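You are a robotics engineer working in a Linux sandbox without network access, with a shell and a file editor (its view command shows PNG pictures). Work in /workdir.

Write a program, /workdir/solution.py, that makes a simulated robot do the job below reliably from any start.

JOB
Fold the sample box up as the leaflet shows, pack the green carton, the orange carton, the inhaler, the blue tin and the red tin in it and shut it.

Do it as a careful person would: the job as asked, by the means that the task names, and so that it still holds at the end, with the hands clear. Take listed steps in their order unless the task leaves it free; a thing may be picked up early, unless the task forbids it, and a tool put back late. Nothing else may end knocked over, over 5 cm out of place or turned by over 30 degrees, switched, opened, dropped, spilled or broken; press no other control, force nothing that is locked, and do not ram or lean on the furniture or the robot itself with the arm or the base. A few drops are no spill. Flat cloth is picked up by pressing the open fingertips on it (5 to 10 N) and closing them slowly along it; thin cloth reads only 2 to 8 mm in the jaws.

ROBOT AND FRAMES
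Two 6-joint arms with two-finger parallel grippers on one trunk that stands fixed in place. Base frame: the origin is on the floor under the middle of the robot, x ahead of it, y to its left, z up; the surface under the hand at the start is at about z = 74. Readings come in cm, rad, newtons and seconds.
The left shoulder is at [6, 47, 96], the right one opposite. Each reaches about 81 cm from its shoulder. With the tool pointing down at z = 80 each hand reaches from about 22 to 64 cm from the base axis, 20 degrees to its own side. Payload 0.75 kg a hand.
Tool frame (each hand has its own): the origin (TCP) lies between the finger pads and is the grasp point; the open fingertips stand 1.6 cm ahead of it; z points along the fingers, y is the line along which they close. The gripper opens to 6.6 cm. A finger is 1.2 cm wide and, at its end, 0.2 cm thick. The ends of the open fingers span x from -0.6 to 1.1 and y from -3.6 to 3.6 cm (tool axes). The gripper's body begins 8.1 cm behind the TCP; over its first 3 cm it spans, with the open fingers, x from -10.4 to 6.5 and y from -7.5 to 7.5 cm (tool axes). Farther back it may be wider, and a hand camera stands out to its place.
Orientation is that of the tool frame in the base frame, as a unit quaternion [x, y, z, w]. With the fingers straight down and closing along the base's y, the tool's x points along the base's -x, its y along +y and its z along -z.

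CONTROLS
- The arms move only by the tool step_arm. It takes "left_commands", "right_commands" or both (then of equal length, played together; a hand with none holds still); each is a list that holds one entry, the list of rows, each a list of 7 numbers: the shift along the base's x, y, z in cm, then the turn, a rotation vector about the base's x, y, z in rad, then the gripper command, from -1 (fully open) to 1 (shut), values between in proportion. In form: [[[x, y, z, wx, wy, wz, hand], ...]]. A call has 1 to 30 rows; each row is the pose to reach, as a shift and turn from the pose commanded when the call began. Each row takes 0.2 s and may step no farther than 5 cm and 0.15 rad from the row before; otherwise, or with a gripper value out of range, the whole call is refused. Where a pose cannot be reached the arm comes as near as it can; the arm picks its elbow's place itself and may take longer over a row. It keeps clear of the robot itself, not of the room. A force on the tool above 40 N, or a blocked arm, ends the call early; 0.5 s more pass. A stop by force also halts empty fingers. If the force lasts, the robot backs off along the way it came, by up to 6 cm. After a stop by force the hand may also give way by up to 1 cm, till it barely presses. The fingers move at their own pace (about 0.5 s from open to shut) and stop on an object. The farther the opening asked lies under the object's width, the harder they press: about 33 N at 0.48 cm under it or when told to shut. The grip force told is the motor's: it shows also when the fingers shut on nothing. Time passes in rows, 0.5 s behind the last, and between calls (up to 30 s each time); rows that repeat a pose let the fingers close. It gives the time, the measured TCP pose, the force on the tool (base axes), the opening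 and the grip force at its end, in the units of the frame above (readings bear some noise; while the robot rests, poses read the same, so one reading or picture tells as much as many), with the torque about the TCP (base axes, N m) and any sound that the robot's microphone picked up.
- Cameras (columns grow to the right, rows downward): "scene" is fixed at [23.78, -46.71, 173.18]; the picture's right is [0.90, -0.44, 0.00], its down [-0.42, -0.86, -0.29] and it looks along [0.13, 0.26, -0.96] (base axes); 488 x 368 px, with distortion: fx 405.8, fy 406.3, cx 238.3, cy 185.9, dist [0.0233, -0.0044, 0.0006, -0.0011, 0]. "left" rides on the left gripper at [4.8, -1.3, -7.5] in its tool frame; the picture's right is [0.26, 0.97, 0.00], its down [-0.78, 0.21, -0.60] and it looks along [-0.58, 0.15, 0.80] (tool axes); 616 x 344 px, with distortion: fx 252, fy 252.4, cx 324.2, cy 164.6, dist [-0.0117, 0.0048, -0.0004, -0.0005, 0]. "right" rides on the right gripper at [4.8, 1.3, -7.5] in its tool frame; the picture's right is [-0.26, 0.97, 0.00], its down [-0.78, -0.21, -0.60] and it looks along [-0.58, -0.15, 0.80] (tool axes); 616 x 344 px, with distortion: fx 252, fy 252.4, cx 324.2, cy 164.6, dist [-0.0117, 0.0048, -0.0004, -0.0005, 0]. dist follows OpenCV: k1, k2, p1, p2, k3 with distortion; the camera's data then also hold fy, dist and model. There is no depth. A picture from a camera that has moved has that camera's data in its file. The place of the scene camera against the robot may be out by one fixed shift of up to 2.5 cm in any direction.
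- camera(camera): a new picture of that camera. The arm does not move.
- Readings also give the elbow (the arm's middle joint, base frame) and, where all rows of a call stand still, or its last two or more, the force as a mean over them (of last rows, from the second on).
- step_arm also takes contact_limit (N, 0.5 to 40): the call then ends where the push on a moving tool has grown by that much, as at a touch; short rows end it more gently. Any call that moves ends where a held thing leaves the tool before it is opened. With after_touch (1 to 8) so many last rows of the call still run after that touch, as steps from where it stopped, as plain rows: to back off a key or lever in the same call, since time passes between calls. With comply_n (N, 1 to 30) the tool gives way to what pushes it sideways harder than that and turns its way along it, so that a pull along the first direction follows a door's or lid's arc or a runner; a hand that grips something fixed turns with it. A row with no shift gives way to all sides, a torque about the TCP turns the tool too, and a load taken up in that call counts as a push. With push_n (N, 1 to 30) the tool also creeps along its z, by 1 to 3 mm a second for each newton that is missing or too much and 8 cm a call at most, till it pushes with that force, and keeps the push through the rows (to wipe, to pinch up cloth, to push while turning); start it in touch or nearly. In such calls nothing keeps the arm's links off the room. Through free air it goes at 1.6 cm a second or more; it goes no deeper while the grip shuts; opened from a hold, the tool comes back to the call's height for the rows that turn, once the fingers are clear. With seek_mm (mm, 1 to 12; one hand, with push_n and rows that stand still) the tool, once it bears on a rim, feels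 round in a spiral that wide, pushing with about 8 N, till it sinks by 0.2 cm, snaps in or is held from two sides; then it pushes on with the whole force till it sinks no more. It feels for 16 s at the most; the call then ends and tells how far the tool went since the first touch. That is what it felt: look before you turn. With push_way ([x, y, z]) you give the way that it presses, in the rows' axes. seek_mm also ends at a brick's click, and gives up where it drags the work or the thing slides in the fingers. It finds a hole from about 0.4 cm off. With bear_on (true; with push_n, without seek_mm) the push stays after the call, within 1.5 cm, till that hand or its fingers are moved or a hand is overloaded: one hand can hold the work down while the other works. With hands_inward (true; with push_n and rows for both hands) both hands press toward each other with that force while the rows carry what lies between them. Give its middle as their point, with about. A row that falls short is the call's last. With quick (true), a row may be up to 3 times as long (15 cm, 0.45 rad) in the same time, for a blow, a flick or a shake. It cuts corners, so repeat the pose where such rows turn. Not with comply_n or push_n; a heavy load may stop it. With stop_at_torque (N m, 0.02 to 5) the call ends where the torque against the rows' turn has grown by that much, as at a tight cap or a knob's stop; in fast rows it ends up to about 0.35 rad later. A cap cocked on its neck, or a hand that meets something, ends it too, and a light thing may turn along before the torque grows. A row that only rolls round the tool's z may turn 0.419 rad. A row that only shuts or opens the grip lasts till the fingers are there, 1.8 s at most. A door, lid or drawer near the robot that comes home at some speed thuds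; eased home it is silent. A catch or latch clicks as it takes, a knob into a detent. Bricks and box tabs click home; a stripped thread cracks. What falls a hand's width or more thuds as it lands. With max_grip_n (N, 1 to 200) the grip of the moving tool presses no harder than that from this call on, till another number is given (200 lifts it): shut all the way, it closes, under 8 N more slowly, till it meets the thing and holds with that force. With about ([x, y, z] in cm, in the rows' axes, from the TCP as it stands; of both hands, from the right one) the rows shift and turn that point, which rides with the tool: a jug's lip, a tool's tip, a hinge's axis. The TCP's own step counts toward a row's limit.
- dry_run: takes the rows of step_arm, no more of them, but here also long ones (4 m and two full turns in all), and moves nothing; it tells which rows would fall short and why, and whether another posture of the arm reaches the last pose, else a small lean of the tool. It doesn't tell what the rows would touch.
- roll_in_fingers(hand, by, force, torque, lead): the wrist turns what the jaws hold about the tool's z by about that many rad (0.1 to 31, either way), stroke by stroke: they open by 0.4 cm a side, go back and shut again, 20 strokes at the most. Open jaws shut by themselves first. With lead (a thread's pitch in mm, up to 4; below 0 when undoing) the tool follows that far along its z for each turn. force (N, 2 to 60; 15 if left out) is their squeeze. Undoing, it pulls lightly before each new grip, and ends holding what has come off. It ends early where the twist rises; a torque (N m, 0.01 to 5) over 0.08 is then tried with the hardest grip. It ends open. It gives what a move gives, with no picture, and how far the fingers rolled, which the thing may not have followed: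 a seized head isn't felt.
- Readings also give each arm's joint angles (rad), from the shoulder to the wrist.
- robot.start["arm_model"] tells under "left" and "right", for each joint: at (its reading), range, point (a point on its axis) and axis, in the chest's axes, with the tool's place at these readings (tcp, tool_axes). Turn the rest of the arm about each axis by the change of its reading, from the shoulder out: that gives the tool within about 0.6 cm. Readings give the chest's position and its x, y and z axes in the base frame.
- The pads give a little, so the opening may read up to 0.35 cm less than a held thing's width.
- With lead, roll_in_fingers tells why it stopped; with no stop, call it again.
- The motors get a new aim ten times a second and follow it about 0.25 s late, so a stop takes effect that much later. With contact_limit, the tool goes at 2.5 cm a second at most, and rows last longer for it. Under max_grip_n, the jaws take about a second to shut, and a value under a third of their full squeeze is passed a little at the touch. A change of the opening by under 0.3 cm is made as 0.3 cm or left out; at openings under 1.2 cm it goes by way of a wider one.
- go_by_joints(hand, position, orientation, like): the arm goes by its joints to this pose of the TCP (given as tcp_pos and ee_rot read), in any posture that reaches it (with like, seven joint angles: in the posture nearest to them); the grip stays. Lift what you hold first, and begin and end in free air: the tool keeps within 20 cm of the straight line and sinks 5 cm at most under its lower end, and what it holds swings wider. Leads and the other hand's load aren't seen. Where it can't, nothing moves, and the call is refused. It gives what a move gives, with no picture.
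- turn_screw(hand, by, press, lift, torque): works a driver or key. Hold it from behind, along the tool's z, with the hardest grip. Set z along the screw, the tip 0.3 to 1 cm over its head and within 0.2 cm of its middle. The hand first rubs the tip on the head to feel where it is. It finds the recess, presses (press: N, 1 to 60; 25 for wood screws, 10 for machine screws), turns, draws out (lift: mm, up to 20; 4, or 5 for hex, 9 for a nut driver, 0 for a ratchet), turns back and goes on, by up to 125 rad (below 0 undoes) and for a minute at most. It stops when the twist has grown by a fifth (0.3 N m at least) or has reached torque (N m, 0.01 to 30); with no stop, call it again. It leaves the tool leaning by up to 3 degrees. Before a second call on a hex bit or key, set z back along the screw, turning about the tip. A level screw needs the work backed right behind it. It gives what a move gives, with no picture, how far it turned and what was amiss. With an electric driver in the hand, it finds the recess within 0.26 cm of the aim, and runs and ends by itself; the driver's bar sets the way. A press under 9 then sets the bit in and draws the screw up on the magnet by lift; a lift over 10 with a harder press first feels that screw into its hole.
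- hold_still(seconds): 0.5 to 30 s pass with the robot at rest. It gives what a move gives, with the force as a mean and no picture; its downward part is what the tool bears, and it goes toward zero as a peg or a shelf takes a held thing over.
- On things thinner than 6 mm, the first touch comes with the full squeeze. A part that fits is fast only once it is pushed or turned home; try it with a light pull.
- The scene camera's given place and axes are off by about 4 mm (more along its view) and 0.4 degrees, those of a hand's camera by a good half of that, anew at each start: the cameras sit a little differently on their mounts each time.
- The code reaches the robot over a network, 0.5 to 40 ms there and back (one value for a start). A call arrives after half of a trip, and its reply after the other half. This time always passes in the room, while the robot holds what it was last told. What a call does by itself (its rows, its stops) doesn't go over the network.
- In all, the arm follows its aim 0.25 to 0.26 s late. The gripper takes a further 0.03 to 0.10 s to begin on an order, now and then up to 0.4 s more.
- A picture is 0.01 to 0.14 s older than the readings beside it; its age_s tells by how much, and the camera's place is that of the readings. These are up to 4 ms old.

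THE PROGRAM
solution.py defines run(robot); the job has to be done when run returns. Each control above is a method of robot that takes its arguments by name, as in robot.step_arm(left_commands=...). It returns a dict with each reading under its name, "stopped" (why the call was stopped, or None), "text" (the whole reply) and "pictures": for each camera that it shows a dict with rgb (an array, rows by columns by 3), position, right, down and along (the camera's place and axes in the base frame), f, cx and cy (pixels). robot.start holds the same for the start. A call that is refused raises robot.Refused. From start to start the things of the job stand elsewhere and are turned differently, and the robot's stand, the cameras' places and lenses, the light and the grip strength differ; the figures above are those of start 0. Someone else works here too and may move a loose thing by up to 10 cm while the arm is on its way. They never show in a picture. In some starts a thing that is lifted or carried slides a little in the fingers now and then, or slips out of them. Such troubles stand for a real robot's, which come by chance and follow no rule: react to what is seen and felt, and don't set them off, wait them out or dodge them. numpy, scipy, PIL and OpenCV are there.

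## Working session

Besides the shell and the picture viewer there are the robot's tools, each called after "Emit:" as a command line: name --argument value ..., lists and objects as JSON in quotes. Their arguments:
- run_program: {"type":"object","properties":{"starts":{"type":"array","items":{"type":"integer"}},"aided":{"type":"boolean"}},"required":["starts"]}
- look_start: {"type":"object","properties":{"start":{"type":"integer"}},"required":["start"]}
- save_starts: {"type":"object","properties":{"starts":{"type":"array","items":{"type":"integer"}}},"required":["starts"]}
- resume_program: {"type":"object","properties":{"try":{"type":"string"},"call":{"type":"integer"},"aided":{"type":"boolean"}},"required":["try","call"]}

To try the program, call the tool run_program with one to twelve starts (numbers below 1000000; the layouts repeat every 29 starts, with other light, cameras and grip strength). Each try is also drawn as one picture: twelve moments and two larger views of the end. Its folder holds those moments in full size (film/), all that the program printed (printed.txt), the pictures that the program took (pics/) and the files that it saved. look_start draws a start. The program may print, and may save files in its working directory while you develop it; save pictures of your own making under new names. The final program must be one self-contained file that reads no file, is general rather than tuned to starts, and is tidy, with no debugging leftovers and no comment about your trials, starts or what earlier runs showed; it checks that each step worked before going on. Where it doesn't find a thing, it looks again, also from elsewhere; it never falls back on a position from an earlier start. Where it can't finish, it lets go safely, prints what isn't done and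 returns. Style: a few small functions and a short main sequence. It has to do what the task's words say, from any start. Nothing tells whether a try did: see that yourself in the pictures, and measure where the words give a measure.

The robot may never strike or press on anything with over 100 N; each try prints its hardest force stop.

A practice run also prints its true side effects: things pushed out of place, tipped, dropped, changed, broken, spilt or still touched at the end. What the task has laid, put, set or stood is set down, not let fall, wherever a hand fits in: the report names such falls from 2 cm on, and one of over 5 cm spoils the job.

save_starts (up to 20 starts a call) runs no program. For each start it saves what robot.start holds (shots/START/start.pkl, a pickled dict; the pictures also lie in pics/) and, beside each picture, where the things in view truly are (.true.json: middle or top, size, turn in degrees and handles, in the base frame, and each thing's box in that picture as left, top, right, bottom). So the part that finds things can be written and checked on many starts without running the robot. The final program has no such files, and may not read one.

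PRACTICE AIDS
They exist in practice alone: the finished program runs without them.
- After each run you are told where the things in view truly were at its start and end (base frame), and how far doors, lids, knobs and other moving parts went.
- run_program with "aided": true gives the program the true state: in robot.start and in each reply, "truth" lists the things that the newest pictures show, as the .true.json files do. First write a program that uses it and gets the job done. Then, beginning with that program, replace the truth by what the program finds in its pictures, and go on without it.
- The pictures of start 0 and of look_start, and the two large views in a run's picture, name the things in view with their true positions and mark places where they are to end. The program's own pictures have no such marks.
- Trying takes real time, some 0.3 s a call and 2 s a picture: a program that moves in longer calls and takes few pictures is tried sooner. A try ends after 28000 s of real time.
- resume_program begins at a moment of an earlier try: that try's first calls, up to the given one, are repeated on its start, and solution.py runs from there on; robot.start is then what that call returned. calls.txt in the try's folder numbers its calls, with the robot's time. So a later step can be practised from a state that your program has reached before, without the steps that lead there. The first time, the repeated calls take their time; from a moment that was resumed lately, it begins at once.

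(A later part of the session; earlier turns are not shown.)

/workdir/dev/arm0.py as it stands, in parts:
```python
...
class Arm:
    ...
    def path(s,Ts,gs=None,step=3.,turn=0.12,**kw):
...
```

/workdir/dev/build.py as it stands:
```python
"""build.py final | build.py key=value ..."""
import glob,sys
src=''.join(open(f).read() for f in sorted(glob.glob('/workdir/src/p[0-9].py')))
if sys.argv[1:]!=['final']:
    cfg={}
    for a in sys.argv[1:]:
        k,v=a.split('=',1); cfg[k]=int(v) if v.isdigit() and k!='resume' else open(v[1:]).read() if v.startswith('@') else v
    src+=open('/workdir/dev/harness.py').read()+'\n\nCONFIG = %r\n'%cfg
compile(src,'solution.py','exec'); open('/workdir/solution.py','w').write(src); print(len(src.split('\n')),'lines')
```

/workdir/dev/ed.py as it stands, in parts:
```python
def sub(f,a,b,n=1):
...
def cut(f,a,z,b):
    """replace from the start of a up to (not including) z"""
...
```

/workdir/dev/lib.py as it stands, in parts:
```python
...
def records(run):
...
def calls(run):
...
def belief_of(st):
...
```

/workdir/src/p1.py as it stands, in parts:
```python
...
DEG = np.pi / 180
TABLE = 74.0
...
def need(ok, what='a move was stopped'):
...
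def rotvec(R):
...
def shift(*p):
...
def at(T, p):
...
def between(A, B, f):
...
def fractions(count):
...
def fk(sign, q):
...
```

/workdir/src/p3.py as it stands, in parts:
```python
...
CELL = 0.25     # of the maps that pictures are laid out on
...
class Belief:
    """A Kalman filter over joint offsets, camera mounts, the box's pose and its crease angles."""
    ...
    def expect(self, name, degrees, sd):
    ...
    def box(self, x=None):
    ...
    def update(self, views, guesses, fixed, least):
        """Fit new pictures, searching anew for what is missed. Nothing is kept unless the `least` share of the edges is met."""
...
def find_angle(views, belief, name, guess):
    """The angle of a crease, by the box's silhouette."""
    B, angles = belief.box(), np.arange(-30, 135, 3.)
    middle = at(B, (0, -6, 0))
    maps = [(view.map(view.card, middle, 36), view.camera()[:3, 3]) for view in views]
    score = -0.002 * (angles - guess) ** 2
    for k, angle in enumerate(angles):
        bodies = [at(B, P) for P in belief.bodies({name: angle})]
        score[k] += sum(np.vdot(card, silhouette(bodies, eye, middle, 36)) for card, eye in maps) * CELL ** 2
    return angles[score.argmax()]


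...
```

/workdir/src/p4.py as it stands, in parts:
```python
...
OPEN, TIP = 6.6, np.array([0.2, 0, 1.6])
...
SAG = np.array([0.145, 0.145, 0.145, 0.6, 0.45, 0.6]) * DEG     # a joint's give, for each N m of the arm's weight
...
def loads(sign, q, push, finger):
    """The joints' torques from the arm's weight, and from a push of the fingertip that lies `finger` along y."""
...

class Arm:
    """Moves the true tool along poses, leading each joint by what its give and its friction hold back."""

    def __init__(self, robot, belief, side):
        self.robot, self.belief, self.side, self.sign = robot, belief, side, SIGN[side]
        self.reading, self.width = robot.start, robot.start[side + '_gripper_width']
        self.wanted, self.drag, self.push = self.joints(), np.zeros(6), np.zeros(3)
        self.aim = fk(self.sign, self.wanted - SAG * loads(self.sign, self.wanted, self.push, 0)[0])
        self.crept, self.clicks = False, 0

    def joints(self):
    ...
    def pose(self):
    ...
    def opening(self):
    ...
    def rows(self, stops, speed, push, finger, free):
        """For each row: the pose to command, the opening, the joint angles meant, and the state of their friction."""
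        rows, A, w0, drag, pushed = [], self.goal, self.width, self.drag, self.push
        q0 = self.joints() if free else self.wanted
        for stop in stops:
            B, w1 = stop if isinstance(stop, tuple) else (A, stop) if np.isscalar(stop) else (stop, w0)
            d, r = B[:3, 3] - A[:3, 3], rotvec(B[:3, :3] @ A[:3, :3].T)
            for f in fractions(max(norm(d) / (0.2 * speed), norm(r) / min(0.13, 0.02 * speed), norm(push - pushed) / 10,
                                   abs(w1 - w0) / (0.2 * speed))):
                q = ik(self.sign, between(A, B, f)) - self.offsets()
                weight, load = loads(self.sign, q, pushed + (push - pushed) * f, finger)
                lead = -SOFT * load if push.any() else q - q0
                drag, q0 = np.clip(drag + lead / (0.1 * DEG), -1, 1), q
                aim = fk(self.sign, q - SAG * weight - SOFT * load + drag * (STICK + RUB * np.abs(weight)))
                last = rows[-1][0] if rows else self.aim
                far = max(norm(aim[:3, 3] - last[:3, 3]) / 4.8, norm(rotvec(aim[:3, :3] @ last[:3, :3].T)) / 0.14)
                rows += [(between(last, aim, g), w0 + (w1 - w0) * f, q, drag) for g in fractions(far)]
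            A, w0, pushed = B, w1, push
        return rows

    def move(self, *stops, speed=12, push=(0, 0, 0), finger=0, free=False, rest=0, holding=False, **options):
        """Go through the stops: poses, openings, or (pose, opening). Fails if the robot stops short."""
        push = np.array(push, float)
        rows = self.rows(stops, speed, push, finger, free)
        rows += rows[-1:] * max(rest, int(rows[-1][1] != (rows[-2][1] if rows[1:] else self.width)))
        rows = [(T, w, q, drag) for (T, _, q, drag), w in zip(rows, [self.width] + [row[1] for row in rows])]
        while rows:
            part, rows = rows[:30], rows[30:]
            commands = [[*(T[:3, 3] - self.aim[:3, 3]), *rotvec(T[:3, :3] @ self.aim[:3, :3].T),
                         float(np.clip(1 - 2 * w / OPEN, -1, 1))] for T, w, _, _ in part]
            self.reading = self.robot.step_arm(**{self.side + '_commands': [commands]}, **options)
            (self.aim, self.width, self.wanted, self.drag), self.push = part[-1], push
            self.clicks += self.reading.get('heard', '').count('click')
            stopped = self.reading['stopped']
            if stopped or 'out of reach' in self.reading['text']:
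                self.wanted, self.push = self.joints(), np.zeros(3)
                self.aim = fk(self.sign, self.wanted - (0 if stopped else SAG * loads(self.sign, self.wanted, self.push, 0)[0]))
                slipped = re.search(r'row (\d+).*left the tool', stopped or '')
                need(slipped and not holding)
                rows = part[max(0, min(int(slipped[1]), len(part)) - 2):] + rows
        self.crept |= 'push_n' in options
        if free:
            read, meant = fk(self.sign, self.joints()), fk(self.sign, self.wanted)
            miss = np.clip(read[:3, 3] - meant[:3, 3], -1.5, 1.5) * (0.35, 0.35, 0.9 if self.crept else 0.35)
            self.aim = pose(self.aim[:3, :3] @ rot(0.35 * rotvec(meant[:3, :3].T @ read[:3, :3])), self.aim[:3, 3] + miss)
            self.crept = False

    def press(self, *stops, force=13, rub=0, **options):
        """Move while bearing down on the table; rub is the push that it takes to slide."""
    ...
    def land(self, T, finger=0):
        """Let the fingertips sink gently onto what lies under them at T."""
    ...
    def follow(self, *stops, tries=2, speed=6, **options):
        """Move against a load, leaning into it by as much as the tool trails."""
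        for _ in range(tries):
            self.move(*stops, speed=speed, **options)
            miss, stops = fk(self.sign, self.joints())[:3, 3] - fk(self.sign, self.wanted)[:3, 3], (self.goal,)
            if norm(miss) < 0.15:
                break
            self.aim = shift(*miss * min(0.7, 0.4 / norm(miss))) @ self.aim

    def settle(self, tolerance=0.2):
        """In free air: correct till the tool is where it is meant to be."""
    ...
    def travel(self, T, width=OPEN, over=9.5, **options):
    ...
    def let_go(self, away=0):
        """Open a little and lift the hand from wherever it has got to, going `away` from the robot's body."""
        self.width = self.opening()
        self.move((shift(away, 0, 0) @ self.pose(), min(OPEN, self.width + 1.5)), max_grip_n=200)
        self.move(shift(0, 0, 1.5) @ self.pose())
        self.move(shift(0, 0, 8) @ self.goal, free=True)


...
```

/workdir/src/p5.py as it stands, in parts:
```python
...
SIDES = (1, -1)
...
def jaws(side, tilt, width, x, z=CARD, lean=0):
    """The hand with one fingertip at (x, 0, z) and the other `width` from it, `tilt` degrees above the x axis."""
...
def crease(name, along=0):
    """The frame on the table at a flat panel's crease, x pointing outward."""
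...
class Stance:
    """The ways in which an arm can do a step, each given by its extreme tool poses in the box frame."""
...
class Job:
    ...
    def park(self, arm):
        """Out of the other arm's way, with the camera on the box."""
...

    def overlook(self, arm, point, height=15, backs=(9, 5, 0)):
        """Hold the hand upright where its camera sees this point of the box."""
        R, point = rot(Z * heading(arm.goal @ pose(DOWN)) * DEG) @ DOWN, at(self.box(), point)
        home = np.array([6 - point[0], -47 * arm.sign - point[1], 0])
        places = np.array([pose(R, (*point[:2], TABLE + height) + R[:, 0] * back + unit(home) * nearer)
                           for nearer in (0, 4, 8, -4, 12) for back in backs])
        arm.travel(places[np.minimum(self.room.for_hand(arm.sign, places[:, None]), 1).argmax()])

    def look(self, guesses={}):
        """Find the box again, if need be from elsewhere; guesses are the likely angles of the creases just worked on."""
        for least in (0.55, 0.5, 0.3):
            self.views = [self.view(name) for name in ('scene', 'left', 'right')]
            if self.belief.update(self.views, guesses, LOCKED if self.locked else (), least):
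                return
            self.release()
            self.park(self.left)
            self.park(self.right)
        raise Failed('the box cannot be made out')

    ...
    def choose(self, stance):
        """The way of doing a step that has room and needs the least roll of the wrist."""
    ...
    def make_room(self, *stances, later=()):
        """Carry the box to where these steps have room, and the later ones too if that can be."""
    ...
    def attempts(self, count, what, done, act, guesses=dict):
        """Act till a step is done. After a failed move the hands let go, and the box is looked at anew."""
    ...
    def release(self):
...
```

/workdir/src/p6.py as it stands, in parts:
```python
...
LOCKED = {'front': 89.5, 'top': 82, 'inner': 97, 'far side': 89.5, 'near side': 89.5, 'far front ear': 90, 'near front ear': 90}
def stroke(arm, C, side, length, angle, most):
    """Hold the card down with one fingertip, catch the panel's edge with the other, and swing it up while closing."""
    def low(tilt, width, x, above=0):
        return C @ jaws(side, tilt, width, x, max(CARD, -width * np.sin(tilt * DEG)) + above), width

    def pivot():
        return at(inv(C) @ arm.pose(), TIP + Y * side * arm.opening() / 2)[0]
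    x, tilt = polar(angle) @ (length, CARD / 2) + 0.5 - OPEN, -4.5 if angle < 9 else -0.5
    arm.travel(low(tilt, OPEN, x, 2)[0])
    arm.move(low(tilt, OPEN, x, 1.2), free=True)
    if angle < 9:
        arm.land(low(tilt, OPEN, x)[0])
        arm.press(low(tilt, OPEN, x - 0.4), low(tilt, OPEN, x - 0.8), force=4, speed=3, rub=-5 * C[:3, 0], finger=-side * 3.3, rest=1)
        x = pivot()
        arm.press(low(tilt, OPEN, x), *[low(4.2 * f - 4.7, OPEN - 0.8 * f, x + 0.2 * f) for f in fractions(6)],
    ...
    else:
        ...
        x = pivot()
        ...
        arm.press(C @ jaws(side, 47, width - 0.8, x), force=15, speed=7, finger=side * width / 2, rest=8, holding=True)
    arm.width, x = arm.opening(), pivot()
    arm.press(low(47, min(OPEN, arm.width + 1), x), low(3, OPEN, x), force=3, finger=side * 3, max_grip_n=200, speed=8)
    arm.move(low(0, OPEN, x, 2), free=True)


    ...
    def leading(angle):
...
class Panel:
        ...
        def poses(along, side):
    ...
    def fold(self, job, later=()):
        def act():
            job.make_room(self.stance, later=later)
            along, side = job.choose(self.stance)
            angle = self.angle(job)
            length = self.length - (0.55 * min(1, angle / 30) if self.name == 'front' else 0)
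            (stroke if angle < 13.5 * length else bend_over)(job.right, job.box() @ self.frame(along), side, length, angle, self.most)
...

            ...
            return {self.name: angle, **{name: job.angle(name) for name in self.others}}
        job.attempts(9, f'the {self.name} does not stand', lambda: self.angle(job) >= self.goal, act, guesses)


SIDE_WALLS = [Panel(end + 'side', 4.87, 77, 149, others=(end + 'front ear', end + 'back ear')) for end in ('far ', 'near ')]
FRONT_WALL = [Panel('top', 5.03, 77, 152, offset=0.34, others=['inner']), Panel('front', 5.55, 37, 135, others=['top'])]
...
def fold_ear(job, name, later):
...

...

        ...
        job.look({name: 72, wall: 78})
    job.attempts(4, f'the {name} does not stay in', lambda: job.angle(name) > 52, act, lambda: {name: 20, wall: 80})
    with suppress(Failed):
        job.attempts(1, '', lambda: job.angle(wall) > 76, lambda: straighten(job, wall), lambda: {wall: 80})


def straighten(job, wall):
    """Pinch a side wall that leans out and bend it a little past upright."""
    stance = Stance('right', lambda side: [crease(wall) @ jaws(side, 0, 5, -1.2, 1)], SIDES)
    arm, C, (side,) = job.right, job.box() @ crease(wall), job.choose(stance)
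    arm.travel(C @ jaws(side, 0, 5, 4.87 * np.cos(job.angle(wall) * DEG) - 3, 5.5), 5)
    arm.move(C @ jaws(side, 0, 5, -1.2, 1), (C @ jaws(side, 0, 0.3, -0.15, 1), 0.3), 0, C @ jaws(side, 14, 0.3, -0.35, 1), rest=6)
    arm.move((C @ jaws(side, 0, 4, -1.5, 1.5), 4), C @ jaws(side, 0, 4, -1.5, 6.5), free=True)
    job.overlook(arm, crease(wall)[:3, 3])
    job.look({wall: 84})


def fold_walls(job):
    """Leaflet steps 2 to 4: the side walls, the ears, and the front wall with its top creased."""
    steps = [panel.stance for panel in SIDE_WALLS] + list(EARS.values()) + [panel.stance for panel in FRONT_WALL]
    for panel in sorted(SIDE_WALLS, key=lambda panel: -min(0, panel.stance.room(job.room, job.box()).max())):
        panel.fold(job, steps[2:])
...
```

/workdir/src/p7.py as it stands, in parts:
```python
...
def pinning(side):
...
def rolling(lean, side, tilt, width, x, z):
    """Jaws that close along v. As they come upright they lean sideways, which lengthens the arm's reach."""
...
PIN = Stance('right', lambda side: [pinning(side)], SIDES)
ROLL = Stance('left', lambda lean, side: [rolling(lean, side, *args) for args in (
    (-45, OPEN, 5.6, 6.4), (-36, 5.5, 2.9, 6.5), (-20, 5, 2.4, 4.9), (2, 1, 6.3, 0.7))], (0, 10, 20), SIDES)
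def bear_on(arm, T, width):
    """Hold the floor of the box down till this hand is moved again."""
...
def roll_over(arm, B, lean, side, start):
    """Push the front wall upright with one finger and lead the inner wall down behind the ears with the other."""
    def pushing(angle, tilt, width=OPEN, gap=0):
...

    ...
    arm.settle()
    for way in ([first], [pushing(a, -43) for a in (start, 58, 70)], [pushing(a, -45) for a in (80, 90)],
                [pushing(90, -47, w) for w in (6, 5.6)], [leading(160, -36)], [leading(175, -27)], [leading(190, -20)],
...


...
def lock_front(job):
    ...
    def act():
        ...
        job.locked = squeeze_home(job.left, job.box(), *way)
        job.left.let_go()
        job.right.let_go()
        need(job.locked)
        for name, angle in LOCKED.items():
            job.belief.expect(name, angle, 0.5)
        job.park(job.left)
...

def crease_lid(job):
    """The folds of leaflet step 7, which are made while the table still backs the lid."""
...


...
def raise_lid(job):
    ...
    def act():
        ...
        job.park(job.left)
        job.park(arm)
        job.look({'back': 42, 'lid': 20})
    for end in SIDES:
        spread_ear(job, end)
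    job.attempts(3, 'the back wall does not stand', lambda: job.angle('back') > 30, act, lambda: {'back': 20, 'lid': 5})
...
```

```bash
cd /workdir/runs && for d in 080_start*; do echo $d; grep -B1 -A3 "> straighten" $d/log.txt | grep -E "^look|straighten|!" | sed -E 's/\([-0-9. ]+\) off \([-0-9. ]+\)//' | cut -c1-130; done 2>&1 | head -70
```

```text
080_start0
look 361.9  FS=76 FFE=63 FBE=68 NS=74 NFE=-10 NBE=67 | 0.86
> straighten near side
look 373.7  FS=76 FFE=63 FBE=68 NS=80 NFE=-10 NBE=66 | 0.85
look 398.7  FS=76 FFE=63 FBE=68 NS=75 NFE=73 NBE=66 | 0.85
> straighten near side
look 411.6  FS=76 FFE=63 FBE=68 NS=80 NFE=73 NBE=66 | 0.85
   ! 426.8 row 10 (right hand): the held thing left the tool < move press stroke
080_start11
look 274.4  FS=74 FFE=67 FBE=-9 NS=78 NFE=-9 NBE=-9 | 0.79
> straighten far side
look 285.8  inner=1 FS=79 FFE=66 FBE=-9 NS=78 NFE=-9 NBE=-9 | 0.84
look 313.7  inner=1 FS=74 FFE=66 FBE=70 NS=78 NFE=-9 NBE=-9 NW=1 | 0.79
> straighten far side
look 325.4  FS=79 FFE=66 FBE=70 NS=77 NFE=-9 NBE=-9 NW=1 | 0.78
look 349.6  FS=79 FFE=66 FBE=70 NS=75 NFE=-9 NBE=66 NW=1 | 0.82
> straighten near side
look 361.2  FS=79 FFE=66 FBE=70 NS=79 NFE=-9 NBE=65 NW=1 | 0.84
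   ! 377.6 row 28 (right hand): the held thing left the tool < move press act
look 386.8  FS=79 FFE=66 FBE=70 NS=77 NFE=68 NBE=65 NW=1 | 0.83
> straighten near side
look 399.2  FS=78 FFE=66 FBE=70 NS=79 NFE=68 NBE=65 NW=1 | 0.85
   ! 414.6 row 10 (right hand): the held thing left the tool < move press stroke
080_start14
look 436.2  FS=81 FFE=66 FBE=70(-3) NS=76 NFE=73 NBE=67 | 0.78
> straighten near side
look 448.9  FS=81 FFE=66 FBE=70(-3) NS=79 NFE=73 NBE=67 | 0.78
look 470.9  top=4 inner=4(-4) FS=81 FFE=66 FBE=70(-3) NS=79 NFE=72 NBE=66 | 0.80
080_start18
080_start21
look 316.3  FS=74 FFE=66 FBE=-8 NS=78 NFE=-5 NBE=-5 | 0.66
> straighten far side
look 327.7  inner=1 FS=81(-6) FFE=65 FBE=-8 NS=78 NFE=-5 NBE=-5 | 0.60
look 356.6  inner=1 FS=75 FFE=65 FBE=71 NS=78 NFE=-5 NBE=-5 | 0.60
> straighten far side
look 373.8  FS=81 FFE=65 FBE=71 NS=78 NFE=-5 NBE=-5 NW=1 | 0.67 again
look 398.3  FS=81 FFE=65 FBE=71 NS=74 NFE=-5 NBE=67(+3) NW=1 | 0.62
> straighten near side
look 410.2  FS=81 FFE=65 FBE=71 NS=79 NFE=-5 NBE=67(+3) NW=1 | 0.63
look 435.2  FS=81 FFE=64 FBE=71 NS=76(+6) NFE=71 NBE=67(+3) NW=1 | 0.64
080_start25
look 392.2  FS=83 FFE=65 FBE=72 NS=74 NFE=-10 NBE=66(+3) | 0.87
> straighten near side
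look 404.0  FS=83 FFE=65 FBE=72 NS=81 NFE=-10 NBE=66 | 0.87
look 428.5  FS=83 FFE=65 FBE=72 NS=76 NFE=71 NBE=66 | 0.87
> straighten near side
look 441.1  FS=83 FFE=65 FBE=71 NS=81 NFE=71 NBE=66(-3) | 0.87
   ! 455.9 row 10 (right hand): the held thing left the tool < move press stroke
080_start3
look 326.4  FS=79 FFE=63 FBE=69 FW=1 NS=70 NFE=-9 NBE=70 | 0.77
> straighten near side
look 338.4  back=-1 FS=79 FFE=63 FBE=68 FW=1 NS=79 NFE=-9 NBE=70 | 0.80
   ! 354.9 row 29 (right hand): the held thing left the tool < move press act
look 363.1  FS=79 FFE=63 FBE=68(-3) FW=1 NS=76 NFE=72 NBE=70 | 0.80
> straighten near side
look 375.9  FS=79 FFE=63 FBE=68(-3) FW=1 NS=79 NFE=72 NBE=69 | 0.82
look 397.7  top=8 FS=79 FFE=63 FBE=68(-4) FW=1 NS=79 NFE=72 NBE=69 | 0.83
080_start5
look 322.7  FS=78 FFE=63 FBE=71 NS=74 NFE=-8 NBE=66(+3) | 0.82
> straighten near side
look 334.3  FS=78 FFE=62 FBE=70 NS=78 NFE=-8 NBE=66(+3) | 0.82
   ! 350.2 row 26 (right hand): the held thing left the tool < move press act
```

```bash
cd /workdir/dev && python cl.py 080_start0 655 720 | cut -c1-170 | head -60
```

```text
655.2 l follow n1  (0.3 3.3 3.6) (0.3 7.1 2.9) w3.84 g4 F(-4 8 11) [31.0 -13.6 -10.4 t0] front=90 top=99 inner=21 FS=81 FFE=90 FBE=67 FW=1 NS=91 NFE=90 NBE=65 
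656.1 l follow n2  (0.4 3.4 2.1) (0.4 7.1 1.7) w3.76 g1 F(-5 10 8) [31.0 -13.6 -10.4 t0] inner=40 
656.9 l follow n1  (0.3 3.4 1.9) (0.3 7.1 1.5) w3.76 g2 F(3 -1 7) [31.0 -13.6 -10.4 t0] inner=41 
658.4 l follow n2  (-0.3 3.6 0.6) (-0.3 7.2 0.5) w3.53 g2 F(-3 9 5) [31.0 -13.6 -10.4 t0] inner=48 
659.1 l follow n1  (-0.2 3.6 0.6) (-0.2 7.2 0.5) w3.53 g1 F(-4 9 3) [31.0 -13.6 -10.4 t0]  
660.9 l follow n2  (-0.2 4.8 0.7) (-0.2 7.1 0.6) w2.32 g23 F(-3 6 0) [31.0 -13.6 -9.8 t0] front=89 top=90 inner=72 STOP
662.3 l follow n2  (0.0 4.6 2.1) (0.0 7.1 2.1) w2.58 g4 F(-8 12 -3) [31.0 -13.6 -10.4 t0] top=97 inner=56 NS=90 
663.2 l follow n1  (0.0 4.6 2.2) (0.0 7.1 2.1) w2.58 g4 F(-1 1 -2) [31.1 -13.7 -10.4 t0] inner=55 
666.3 l follow n11 max_=200 (0.0 5.1 2.2) (-0.0 7.1 2.1) w1.98 g30 F(-0 1 2) [31.2 -13.8 -11.0 t0] top=95 inner=65 
667.9 l follow n5  (0.1 5.3 2.5) (0.1 7.2 2.1) w1.86 g27 F(-2 3 8) [31.2 -13.8 -11.0 t0] top=94 inner=67 
669.4 l follow n5  (0.2 5.1 2.2) (0.1 7.1 2.2) w1.98 g30 F(-12 20 18) [31.2 -13.8 -11.0 t0]  
671.0 l follow n5  (0.0 5.3 2.5) (0.0 7.1 2.1) w1.82 g26 F(-2 2 15) [31.2 -13.8 -11.0 t0] top=93 inner=68 
672.5 l follow n5  (0.2 5.2 2.2) (0.1 7.1 2.2) w1.94 g29 F(-14 21 24) [31.2 -13.9 -11.0 t0]  
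674.0 l follow n5  (0.2 5.4 2.4) (0.2 7.2 2.0) w1.86 g26 F(-2 3 16) [31.2 -13.9 -11.0 t0] top=92 inner=69 
675.6 l follow n5  (0.2 5.2 2.1) (0.2 7.2 2.0) w1.94 g29 F(-12 20 26) [31.2 -13.9 -11.0 t0] inner=70 
677.2 l follow n5  (0.3 5.4 2.2) (0.3 7.2 1.7) w1.79 g23 F(-0 1 16) [31.2 -13.9 -11.0 t0] top=85 inner=80 NS=89 
678.7 l follow n5  (0.3 5.3 1.9) (0.3 7.1 1.8) w1.82 g26 F(-10 17 26) [31.2 -13.9 -11.0 t0] top=84 
680.4 l follow n5  (0.3 5.5 1.8) (0.3 7.1 1.4) w1.75 g22 F(4 -5 13) [31.2 -13.9 -11.0 t0] top=80 inner=87 
682.1 l follow n5  (0.3 5.4 1.5) (0.3 7.1 1.4) w1.71 g33 F(-2 6 23) [31.2 -13.9 -11.0 t0] inner=88 
683.7 l follow n5  (0.3 5.8 1.6) (0.4 7.2 1.2) w1.44 g33 F(13 -14 11) [31.1 -13.8 -11.0 t0] top=70 inner=105 
685.2 l follow n5  (0.3 6.0 1.3) (0.3 7.2 1.2) w1.14 g24 F(-3 10 25) [31.1 -13.8 -11.0 t0] front=90 
686.2 l let_go n2 max_=200 (-0.1 5.7 0.7) (-0.1 8.3 0.4) w2.62 g0 F(7 -7 10) [31.1 -13.8 -11.0 t0] inner=106 
687.3 l let_go n1  (-0.3 5.8 1.0) (-0.2 8.4 0.5) w2.66 g1 F(11 -14 2) [31.0 -13.6 -10.4 t0]  
688.8 l let_go n4  (-1.3 6.1 6.9) (-1.1 8.7 6.5) w2.62 g0 F(3 -5 -5) [30.6 -13.3 -8.6 t0]  
690.0 r let_go n3 max_=200 (2.5 -3.5 1.2) (-2.1 -3.5 1.2) w4.60 g0 F(3 2 -6) [30.5 -13.3 -9.2 t0] inner=105 FS=89 NBE=64 
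690.8 r let_go n1  (2.6 -3.6 3.2) (-2.0 -3.5 3.2) w4.60 g0 F(4 5 -5) [30.5 -13.3 -9.2 t0]  
692.1 r let_go n4  (2.3 -3.5 11.1) (-2.3 -3.4 11.1) w4.60 g0 F(-1 1 -5) [30.5 -13.3 -9.2 t0]  
693.3 l let_go n3 max_=200 (-2.7 5.6 5.1) (-2.5 9.6 4.3) w4.10 g0 F(2 -4 1) [30.5 -13.3 -9.2 t0]  
694.0 l let_go n1  (-4.3 6.0 3.6) (-4.1 10.0 2.7) w4.10 g0 F(6 -11 -5) [30.5 -13.2 -9.2 t0]  
695.4 l let_go n4  (-4.2 6.3 11.6) (-3.9 10.3 10.7) w4.10 g0 F(1 -1 -6) [30.5 -13.2 -9.2 t0]  
701.8 r travel n12  (9.9 -29.9 25.5) (3.3 -30.3 25.5) w6.57 g0 F(-7 -1 -3) [30.5 -13.2 -9.2 t0]  
704.6 l travel n11  (-2.3 11.5 12.6) (-2.3 16.1 7.9) w6.61 g0 F(1 -1 3) [30.5 -13.2 -9.2 t0]  
708.1 r travel n11  (1.4 -7.7 7.1) (-1.6 -7.7 7.1) w2.96 g0 F(1 1 3) [30.5 -13.2 -9.2 t0]  
709.5 r land n4  (1.4 -3.3 1.1) (-1.5 -3.3 1.1) w2.96 g0 F(-3 -5 4) [30.5 -13.2 -9.2 t0]  
711.1 r press n5 push=4 (1.4 -3.5 0.8) (-1.5 -3.4 0.8) w2.96 g0 F(1 2 3) [30.4 -13.2 -9.2 t0] inner=106 
712.1 r press n2  (1.5 -3.4 0.8) (-1.4 -3.4 0.8) w2.96 g0 F(2 3 12) [30.3 -13.2 -9.2 t0]  
713.6 r press n5 push=15 bear=True (1.5 -3.5 0.7) (-1.5 -3.5 0.7) w2.96 g0 F(-1 1 16) [30.3 -13.2 -9.2 t0] inner=105 NS=88 
715.6 l travel n7  (-0.5 6.4 9.0) (-0.4 11.3 4.6) w6.61 g0 F(1 0 3) [30.3 -13.2 -9.2 t0]  
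716.3 l settle n1  (-0.3 6.3 9.8) (-0.2 11.2 5.3) w6.61 g0 F(0 -1 -5) [30.3 -13.2 -9.2 t0]  
717.1 l settle n1  (-0.1 6.2 10.3) (0.0 11.1 5.9) w6.61 g0 F(0 -1 -7) [30.3 -13.2 -9.2 t0]  
717.8 l settle n1  (0.1 6.3 10.6) (0.1 11.2 6.2) w6.61 g0 F(-0 -0 -6) [30.3 -13.2 -9.2 t0]  
718.6 l settle n1  (0.2 6.2 10.9) (0.3 11.1 6.5) w6.61 g0 F(-0 -1 -6) [30.3 -13.2 -9.2 t0]  
```

```bash
cd /workdir/dev && cat > sq.py <<'E'
"""sq.py RUN : the openings and heights through each squeeze_home"""
from lib import *
import glob
for d in sorted(glob.glob('/workdir/runs/%s_start*'%sys.argv[1])):
    run=d.split('/')[-1]; recs=records(run); seq=[]; on=False
    for t,name,kw,r,br,who in calls(run):
        if 'left_commands' not in kw: continue
        if who=='follow' and kw.get('max_grip_n')==200 and not on:
            on=True; st=min(recs,key=lambda q:abs(q['after']['t']-t))['after']; b=belief_of(st); seq=['%s %.0f'%(run,t)]
        if on and who!='follow':
            print(' '.join(seq), '|', last); on=False
        if on:
            T=inv(b.box())@fk(-1,np.delete(r['left_joint angles'],2)+b.x[Belief.JOINTS['left']])
            seq.append('%.2f@%.1f'%(r['left_gripper_width'],at(T,TIP)[2])+'c'*r.get('heard','').count('click')+'S'*bool(r['stopped']))
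            last=' '.join(x for x in br.split() if x.split('=')[0] in('front','top','inner'))
E
python sq.py 080; python sq.py 07 2>/dev/null | tail -20; ls ../runs | tail -40 | tr '\n' ' '
```

```text
080_start0 666 1.98@2.1 1.86@2.3 1.98@2.2 1.82@2.3 1.94@2.2 1.86@2.2 1.94@2.0 1.79@1.9 1.82@1.8 1.75@1.6 1.71@1.4 1.44@1.4 1.14@1.3 | front=90 top=70 inner=105
080_start0 828 1.37@1.7 1.22@1.7 0.91@1.7 1.25@1.5 0.84@1.4cc | front=90 top=81 inner=100
080_start11 716 1.90@1.8 1.51@2.1 1.51@1.9 1.18@1.9 0.92@1.8 1.29@1.7 0.84@1.5cc | front=90 top=82 inner=99
080_start14 788 0.81@1.1 1.30@1.0 0.81@0.9 | front=90 top=58 inner=121
080_start14 853 3.91@0.4 3.94@0.7 3.91@0.7 3.94@0.7 3.91@0.7 3.91@0.8 3.91@0.7 3.91@0.7 3.91@0.9 3.91@0.6 3.88@0.8 3.91@0.7 3.88@0.9 | front=80 top=5 inner=111
080_start25 754 0.80@0.6 1.14@0.6 0.82@0.5cc | front=90 top=82 inner=98
080_start5 646 2.25@1.3 2.13@1.5 2.20@1.4 2.07@1.5 2.15@1.4 1.81@1.3 1.82@1.1 1.66@0.9 1.56@0.8 1.59@0.7 0.96@0.5 1.47@0.4 0.85@0.4cc | front=90 top=83 inner=98
063_start5 064_start5 065_start5 066_start5 067_start5 068_start5 069_start5 070_start5 071_start5 072_start5 073_start5 074_start5 075_start5 076_start5 077_start5 078_start0 078_start14 078_start19 078_start2 078_start24 078_start25 078_start26 078_start6 079_start0 079_start11 079_start14 079_start18 079_start21 079_start25 079_start3 079_start5 080_start0 080_start11 080_start14 080_start18 080_start21 080_start25 080_start3 080_start5 081_start5 
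```

```bash
cd /workdir && cp -r src /workdir/dev/src_081 && cat dev/ed.py && cat > /tmp/e1.py <<'E'
import sys; sys.path.insert(0,'dev')
from ed import *
# ---- p4
sub('src/p4.py', '''class Arm:
''', '''def bridged(last, rows):
    """The rows, with more put in wherever a step would be too long for the robot."""
    for aim, *more in rows:
        far = max(norm(aim[:3, 3] - last[:3, 3]) / 4.8, norm(rotvec(aim[:3, :3] @ last[:3, :3].T)) / 0.14)
        yield from [(between(last, aim, f), *more) for f in fractions(far)]
        last = aim


class Arm:
''')
sub('src/p4.py', '''        self.wanted, self.drag, self.push = self.joints(), np.zeros(6), np.zeros(3)
        self.aim = fk(self.sign, self.wanted - SAG * loads(self.sign, self.wanted, self.push, 0)[0])
        self.crept, self.clicks = False, 0
''', '''        self.drag, self.crept, self.clicks = np.zeros(6), False, 0
        self.restart()

    def restart(self):
        """Take it that the arm is meant to be where it is."""
        self.wanted, self.push, self.leaning = self.joints(), np.zeros(3), np.zeros(3)
        self.aim = fk(self.sign, self.wanted - SAG * loads(self.sign, self.wanted, self.push, 0)[0])
''')
sub('src/p4.py', '''                last = rows[-1][0] if rows else self.aim
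                far = max(norm(aim[:3, 3] - last[:3, 3]) / 4.8, norm(rotvec(aim[:3, :3] @ last[:3, :3].T)) / 0.14)
                rows += [(between(last, aim, g), w0 + (w1 - w0) * f, q, drag) for g in fractions(far)]
''', '''                rows.append((aim, w0 + (w1 - w0) * f, q, drag))
''')
sub('src/p4.py', '''        rows = self.rows(stops, speed, push, finger, free)
''', '''        if free:
            self.aim, self.leaning = shift(*-self.leaning) @ self.aim, np.zeros(3)
        rows = self.rows(stops, speed, push, finger, free)
''')
sub('src/p4.py', '''            part, rows = rows[:30], rows[30:]
''', '''            rows = list(bridged(self.aim, rows))
            part, rows = rows[:30], rows[30:]
''')
sub('src/p4.py', '''                self.wanted, self.push = self.joints(), np.zeros(3)
                self.aim = fk(self.sign, self.wanted - (0 if stopped else SAG * loads(self.sign, self.wanted, self.push, 0)[0]))
''', '''                self.restart()
''')
sub('src/p4.py', '''            self.aim = shift(*miss * min(0.7, 0.4 / norm(miss))) @ self.aim
''', '''            miss *= min(0.7, 0.4 / norm(miss))
            self.aim, self.leaning = shift(*miss) @ self.aim, self.leaning + miss
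''')
sub('src/p4.py', '''min(OPEN, self.width + 1.5)), max_grip_n=200)
        self.move(shift(0, 0, 1.5) @ self.pose())
''', '''min(OPEN, self.width + 1.5)), free=True, max_grip_n=200)
        self.move(shift(0, 0, 1.5) @ self.pose())
''')
# ---- p3
sub('src/p3.py', '''for card, eye in maps) * CELL ** 2
''', '''for card, eye in maps) * CELL ** 2
        score[k] -= 20 * sum(max(0, TABLE - 0.3 - P[:, 2].min()) for P in bodies)
''')
# ---- p5
sub('src/p5.py', '''    def overlook(''', '''    def clear(self):
        """Let go and park both arms, whichever of them can go first."""
        self.release()
        for arm in (self.left, self.right, self.left):
            with suppress(Failed):
                self.park(arm)

    def overlook(''')
sub('src/p5.py', '''            self.release()
            self.park(self.left)
            self.park(self.right)
        raise''', '''            self.clear()
        raise''')
# ---- p6
cut('src/p6.py', '''    arm.travel(low(tilt, OPEN, x, 2)[0])''', '''    arm.width, x = arm.opening(), pivot()
    arm.press(low(47''', '''    arm.travel(low(tilt, OPEN, x + 1, 4.5)[0])
    arm.move(low(tilt, OPEN, x + 0.8, 2.5), low(tilt, OPEN, x, 1.2), free=True)
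    if angle < 9:
        arm.land(low(tilt, OPEN, x)[0])
        for k in range(2, 6):
            arm.press(low(tilt, OPEN, x - 0.4 * k), force=4, speed=2, rub=-5 * C[:3, 0], finger=-side * 3.3, rest=1)
            if pivot() < x - 0.7:
                break
        x = pivot()
        arm.press(low(tilt, OPEN, x), *[low(4.2 * f - 4.7, OPEN - 0.8 * f, x + 0.2 * f) for f in fractions(6)],
                  force=15, speed=5, rub=-2.5 * C[:3, 0], max_grip_n=11)
    else:
        arm.land(low(tilt, OPEN, x)[0], finger=side * 3.3)
        x = pivot()
        arm.press(low(0, OPEN, x), low(1, 5.9, x), force=15, speed=3, max_grip_n=11, finger=side * 3.3, rest=2)
    x = pivot()
    width = arm.opening() + (x * (0.32 + angle / 60) if angle < 27 else -0.8)
    arm.width = width - 0.5 if angle < 27 else max(0, length * np.cos((most - 47) * DEG))
    with suppress(Failed):
        arm.press(C @ jaws(side, 47, width, x), force=15, speed=7, finger=side * width / 2, rest=8, holding=True)
''')
E
python /tmp/e1.py && sed -n 5,42p src/p6.py
```

```text
def sub(f,a,b,n=1):
    f='/workdir/'+f; s=open(f).read(); assert a in s,(f,a[:60]); assert n==0 or s.count(a)==n,(f,a[:60],s.count(a)); open(f,'w').write(s.replace(a,b))
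def cut(f,a,z,b):
    """replace from the start of a up to (not including) z"""
    f='/workdir/'+f; s=open(f).read(); i=s.index(a); j=s.index(z,i+1) if z else len(s); open(f,'w').write(s[:i]+b+s[j:])

def stroke(arm, C, side, length, angle, most):
    """Hold the card down with one fingertip, catch the panel's edge with the other, and swing it up while closing."""
    def low(tilt, width, x, above=0):
        return C @ jaws(side, tilt, width, x, max(CARD, -width * np.sin(tilt * DEG)) + above), width

    def pivot():
        return at(inv(C) @ arm.pose(), TIP + Y * side * arm.opening() / 2)[0]
    x, tilt = polar(angle) @ (length, CARD / 2) + 0.5 - OPEN, -4.5 if angle < 9 else -0.5
    arm.travel(low(tilt, OPEN, x + 1, 4.5)[0])
    arm.move(low(tilt, OPEN, x + 0.8, 2.5), low(tilt, OPEN, x, 1.2), free=True)
    if angle < 9:
        arm.land(low(tilt, OPEN, x)[0])
        for k in range(2, 6):
            arm.press(low(tilt, OPEN, x - 0.4 * k), force=4, speed=2, rub=-5 * C[:3, 0], finger=-side * 3.3, rest=1)
            if pivot() < x - 0.7:
                break
        x = pivot()
        arm.press(low(tilt, OPEN, x), *[low(4.2 * f - 4.7, OPEN - 0.8 * f, x + 0.2 * f) for f in fractions(6)],
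                  force=15, speed=5, rub=-2.5 * C[:3, 0], max_grip_n=11)
    else:
        arm.land(low(tilt, OPEN, x)[0], finger=side * 3.3)
        x = pivot()
        arm.press(low(0, OPEN, x), low(1, 5.9, x), force=15, speed=3, max_grip_n=11, finger=side * 3.3, rest=2)
    x = pivot()
    width = arm.opening() + (x * (0.32 + angle / 60) if angle < 27 else -0.8)
    arm.width = width - 0.5 if angle < 27 else max(0, length * np.cos((most - 47) * DEG))
    with suppress(Failed):
        arm.press(C @ jaws(side, 47, width, x), force=15, speed=7, finger=side * width / 2, rest=8, holding=True)
    arm.width, x = arm.opening(), pivot()
    arm.press(low(47, min(OPEN, arm.width + 1), x), low(3, OPEN, x), force=3, finger=side * 3, max_grip_n=200, speed=8)
    arm.move(low(0, OPEN, x, 2), free=True)


def bend_over(arm, C, side, length, angle, most):
    """Hold the card down with one fingertip and lead the standing panel far over with the other, so that it sets upright."""
    back, lever = min(4.8, 5.9 - polar(angle) @ (length, CARD / 2)), 1.7 + 0.3 * length
```

```bash
cd /workdir && cat > /tmp/e2.py <<'E'
import sys; sys.path.insert(0,'dev')
from ed import *
sub('src/p6.py', '''        def act():
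            job.make_room(self.stance, later=later)
''', '''        def act():
            if self.name == 'front' and self.angle(job) < 9 and FRONT_WALL[0].angle(job) < 68:
                FRONT_WALL[0].fold(job, later)
            job.make_room(self.stance, later=later)
''')
sub('src/p6.py', "job.attempts(9, f'the {self.name} does", "job.attempts(14, f'the {self.name} does")
sub('src/p6.py', '''    with suppress(Failed):
        job.attempts(1, '', lambda: job.angle(wall) > 76, lambda: straighten(job, wall), lambda: {wall: 80})

''', '''
''')
cut('src/p6.py', 'def straighten(job, wall):', 'def fold_walls', '''def straighten(job, wall):
    """Pinch a side wall that leans out and bend it a little past upright."""
    def act():
        stance = Stance('right', lambda side: [crease(wall) @ jaws(side, 0, 5, -1.2, 1)], SIDES)
        arm, C, (side,) = job.right, job.box() @ crease(wall), job.choose(stance)
        arm.travel(C @ jaws(side, 0, 5, 4.87 * np.cos(job.angle(wall) * DEG) - 3, 5.5), 5)
        arm.move(C @ jaws(side, 0, 5, -1.2, 1), (C @ jaws(side, 0, 0.3, -0.15, 1), 0.3), 0, C @ jaws(side, 14, 0.3, -0.35, 1), rest=6)
        arm.move((C @ jaws(side, 0, 4, -1.5, 1.5), 4), C @ jaws(side, 0, 4, -1.5, 6.5), free=True)
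        job.overlook(arm, crease(wall)[:3, 3])
        job.look({wall: 81})
    with suppress(Failed):
        job.attempts(1, f'the {wall} leans', lambda: job.angle(wall) > 76, act, lambda: {wall: 80})


''')
sub('src/p6.py', '''lambda: {name: 20, wall: 80})
''', '''lambda: {name: 20, wall: 80})
    straighten(job, wall)
''')
cut('src/p7.py', "    for way in ([first], [pushing(a, -43)", "def crease_lid", '''    for way in ([first], [pushing(max(a, start), -43) for a in (0, 58, 70)], [pushing(a, -45) for a in (80, 90)],
                [pushing(90, -47, w) for w in (6, 5.6)]):
        arm.follow(*way, tries=3)
    for step in ((160, -36), (175, -27), (190, -20), (197, -17), (205, -14), (212, -11, 0.1), (220, -9, 0.2)):
        for _ in range(3):
            with suppress(Failed):
                arm.follow(leading(*step), tries=3, rest=2)
                break


def squeeze_home(arm, B, lean, side):
    """Squeeze the two walls together low down, rocking the fingers till the tabs click into their slots."""
    def hand(tilt, width, z):
        return B @ rolling(lean, side, tilt, width, 7.3 - width * np.cos(tilt * DEG), z + lean / 100)
    arm.follow((hand(-4, 3.9, 1.4), 3.9))
    for _ in range(3):
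        for width, z in ((3.6, 0.65), (2.6, 0.6)):
            arm.follow((hand(0, width, z), width), tries=3)
        arm.follow((hand(0, 1.9, 0.6), 0), tries=1, rest=8, max_grip_n=200)
        for _ in range(5):
            for tilt, z in ((-11, 0.8), (1, 0.6)):
                arm.follow(hand(tilt, arm.opening() - 0.15, z), tries=1, rest=3)
            if arm.clicks >= 2 and arm.opening() < 1:
                return True
    return arm.opening() < 0.9


def lock_front(job):
    """Leaflet step 5."""
    def act():
        job.make_room(ROLL, PIN)
        arm, way = job.left, job.choose(ROLL)
        job.park(job.right)
        arm.travel(shift(0, 6, 9) @ job.box() @ ROLL.poses[ROLL.choices.index(way), 0], over=14)
        job.look()
        bear_on(job.right, job.box() @ pinning(*job.choose(PIN)), 3)
        guesses.update(front=50, top=68, inner=20)
        if job.angle('front') < 72:
            roll_over(arm, job.box(), *way, job.angle('front'))
        else:
            arm.travel(job.box() @ rolling(*way, 0, 6, 3, 6.5), 6)
            arm.settle()
            arm.move(job.box() @ rolling(*way, 0, 6, 3, 1.8), speed=6)
        guesses.update(front=80, top=82, inner=85)
        need(squeeze_home(arm, job.box(), *way))
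        job.release()
        for name, angle in LOCKED.items():
            job.belief.expect(name, angle, 0.5)
        job.locked = True
        job.park(arm)
        job.look({'front': 90})
        job.locked = job.angle('front') > 80
    guesses = {}
    for panel in SIDE_WALLS:
        straighten(job, panel.name)
    job.attempts(5, 'the front wall is not locked', lambda: job.locked, act, lambda: guesses)


''')
sub('src/p7.py', '''        job.left.let_go()
        job.park(job.left)
        job.park(arm)
        job.look({'back': 42, 'lid': 20})
''', '''        job.park(arm)
        job.clear()
        job.look({'back': 38, 'lid': 30})
''')
E
python /tmp/e2.py && python dev/build.py && cat dev/mock2.py | head -50 && timeout 500 python dev/mock2.py 5 x 2>&1 | tail -20
```

```text
1849 lines
"""Run the survey's moves against a kinematic stand-in (pictures are the start's), to catch errors."""
import sys,os,pickle,runpy,copy; sys.path.insert(0,'/workdir/dev')
from lib import *
class Mock:
    class Refused(Exception): pass
    def __init__(s,n):
        s.start=pickle.load(open(f'/workdir/shots/{n}/start.pkl','rb')); s.r={k:v for k,v in s.start.items() if k!='pictures'}; s.n=0; s.aim={}
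        for side in SIGN:
            q=np.delete(s.r[side+'_joint angles'],2); s.aim[side]=fk(SIGN[side],q-SAG*loads(SIGN[side],q,np.zeros(3),0)[0])
    def step_arm(s,**kw):
        s.n+=1
        for side in SIGN:
            rows=kw.get(side+'_commands')
            if not rows: continue
            rows=np.array(rows[0]); assert len(rows)<=30; A=s.aim[side]; prev=np.zeros(7); bad=None
            for w in rows:
                if norm(w[:3]-prev[:3])>5 or norm(rotvec(rot(w[3:6])@rot(prev[3:6]).T))>0.15: raise s.Refused('far')
                prev=w; T=pose(rot(w[3:6])@A[:3,:3],A[:3,3]+w[:3]); q=ik(SIGN[side],T)
                if q[2]<0.3 or (q<LIMITS[0]).any() or (q>LIMITS[1]).any() or q[4]<0.15: bad=q
            if bad is not None: print('call',s.n,side,'LIMIT',bad.round(2),sys._getframe(3).f_code.co_name,sys._getframe(4).f_code.co_name)
            s.aim[side]=T; q=q+SAG*loads(SIGN[side],q,np.zeros(3),0)[0]
            s.r[side+'_joint angles']=list(np.insert(q,2,0)); s.r[side+'_gripper_width']=round(max(getattr(s,'w',0.2),(1-w[6])*3.3),2)
            s.r['t']+=0.5+0.2*len(rows)
        s.r['stopped']=None; s.r['text']=''
        return copy.deepcopy(s.r)
    def camera(s,camera): return dict(s.r,pictures={camera:s.start['pictures'][camera]},text='')
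n=int(sys.argv[1]); os.makedirs('/tmp/mock',exist_ok=True); m=Mock(n); os.chdir('/tmp/mock'); os.system('rm -f looks.pkl')
G=runpy.run_path('/workdir/solution.py'); G=G['run'].__globals__
if len(sys.argv)>2:
    B,L,L2,D=pickle.load(open('/workdir/dev/lay.pkl','rb'))[n]
    IT={'green carton':(0,10.8),'orange carton':(0,4.2),'inhaler':(0.44,-2.62),'blue tin':(-3.7,-9.4),'red tin':(3.7,-9.4)}
    def sv(job):
        job.belief.place(B,1); job.room.leaflet=L; job.room.board=shift(0,0,0.9)@D
        for s in SAMPLES: job.seen[s.name]=shift(0,0,0.9)@D@shift(*IT[s.name],0)
        job.view=lambda name:None
    def lc(job,s): m.w=s.width; return job.seen[s.name]
    G['_locate']=lc; G['state']=lambda job:None
    def lk(job,guesses={}):
        for k,v in guesses.items(): job.belief.expect(k,v,1)
    G['_look']=lk; G['STEPS']=(('s',sv),)+G['STEPS'][1:]
G['run'](m); os.system('cat log.txt'); print(m.n,'calls')
  opening 3.4 dz -0.05
look 851.2 (31.0 -12.0 0.0) front=90 top=82 inner=97 back=38 lid=30 flap=52 FS=90 FFE=90 FBE=86 FW=97 NS=90 NFE=90 NBE=86 NW=97 | 0.00
  locate 851.2 red tin (28.6 -16.3 90.0) in box (-2.4 -4.3 90.0)
  locate 851.2 green carton (35.7 -10.5 90.0) in box (4.7 1.5 90.0)
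  locate 851.2 orange carton (31.2 -10.5 90.0) in box (0.2 1.5 90.0)
  locate 851.2 inhaler (26.4 -10.7 90.0) in box (-4.6 1.3 90.0)
  locate 851.2 blue tin (33.6 -16.0 90.0) in box (2.6 -4.0 90.0)
  locate 851.2 red tin (28.6 -16.3 90.0) in box (-2.4 -4.3 90.0)
  locate 851.2 green carton (35.7 -10.5 90.0) in box (4.7 1.5 90.0)
  locate 851.2 orange carton (31.2 -10.5 90.0) in box (0.2 1.5 90.0)
  locate 851.2 inhaler (26.4 -10.7 90.0) in box (-4.6 1.3 90.0)
  locate 851.2 blue tin (33.6 -16.0 90.0) in box (2.6 -4.0 90.0)
  locate 851.2 red tin (28.6 -16.3 90.0) in box (-2.4 -4.3 90.0)
== shut the lid 851
> lower_lid 
> tuck_flap 
look 908.2 (31.0 -12.0 0.0) front=90 top=82 inner=97 back=88 lid=92 flap=88 FS=90 FFE=90 FBE=86 FW=97 NS=90 NFE=90 NBE=86 NW=97 | 0.00
DONE 908
cpu 7 mem 120
588 calls
```

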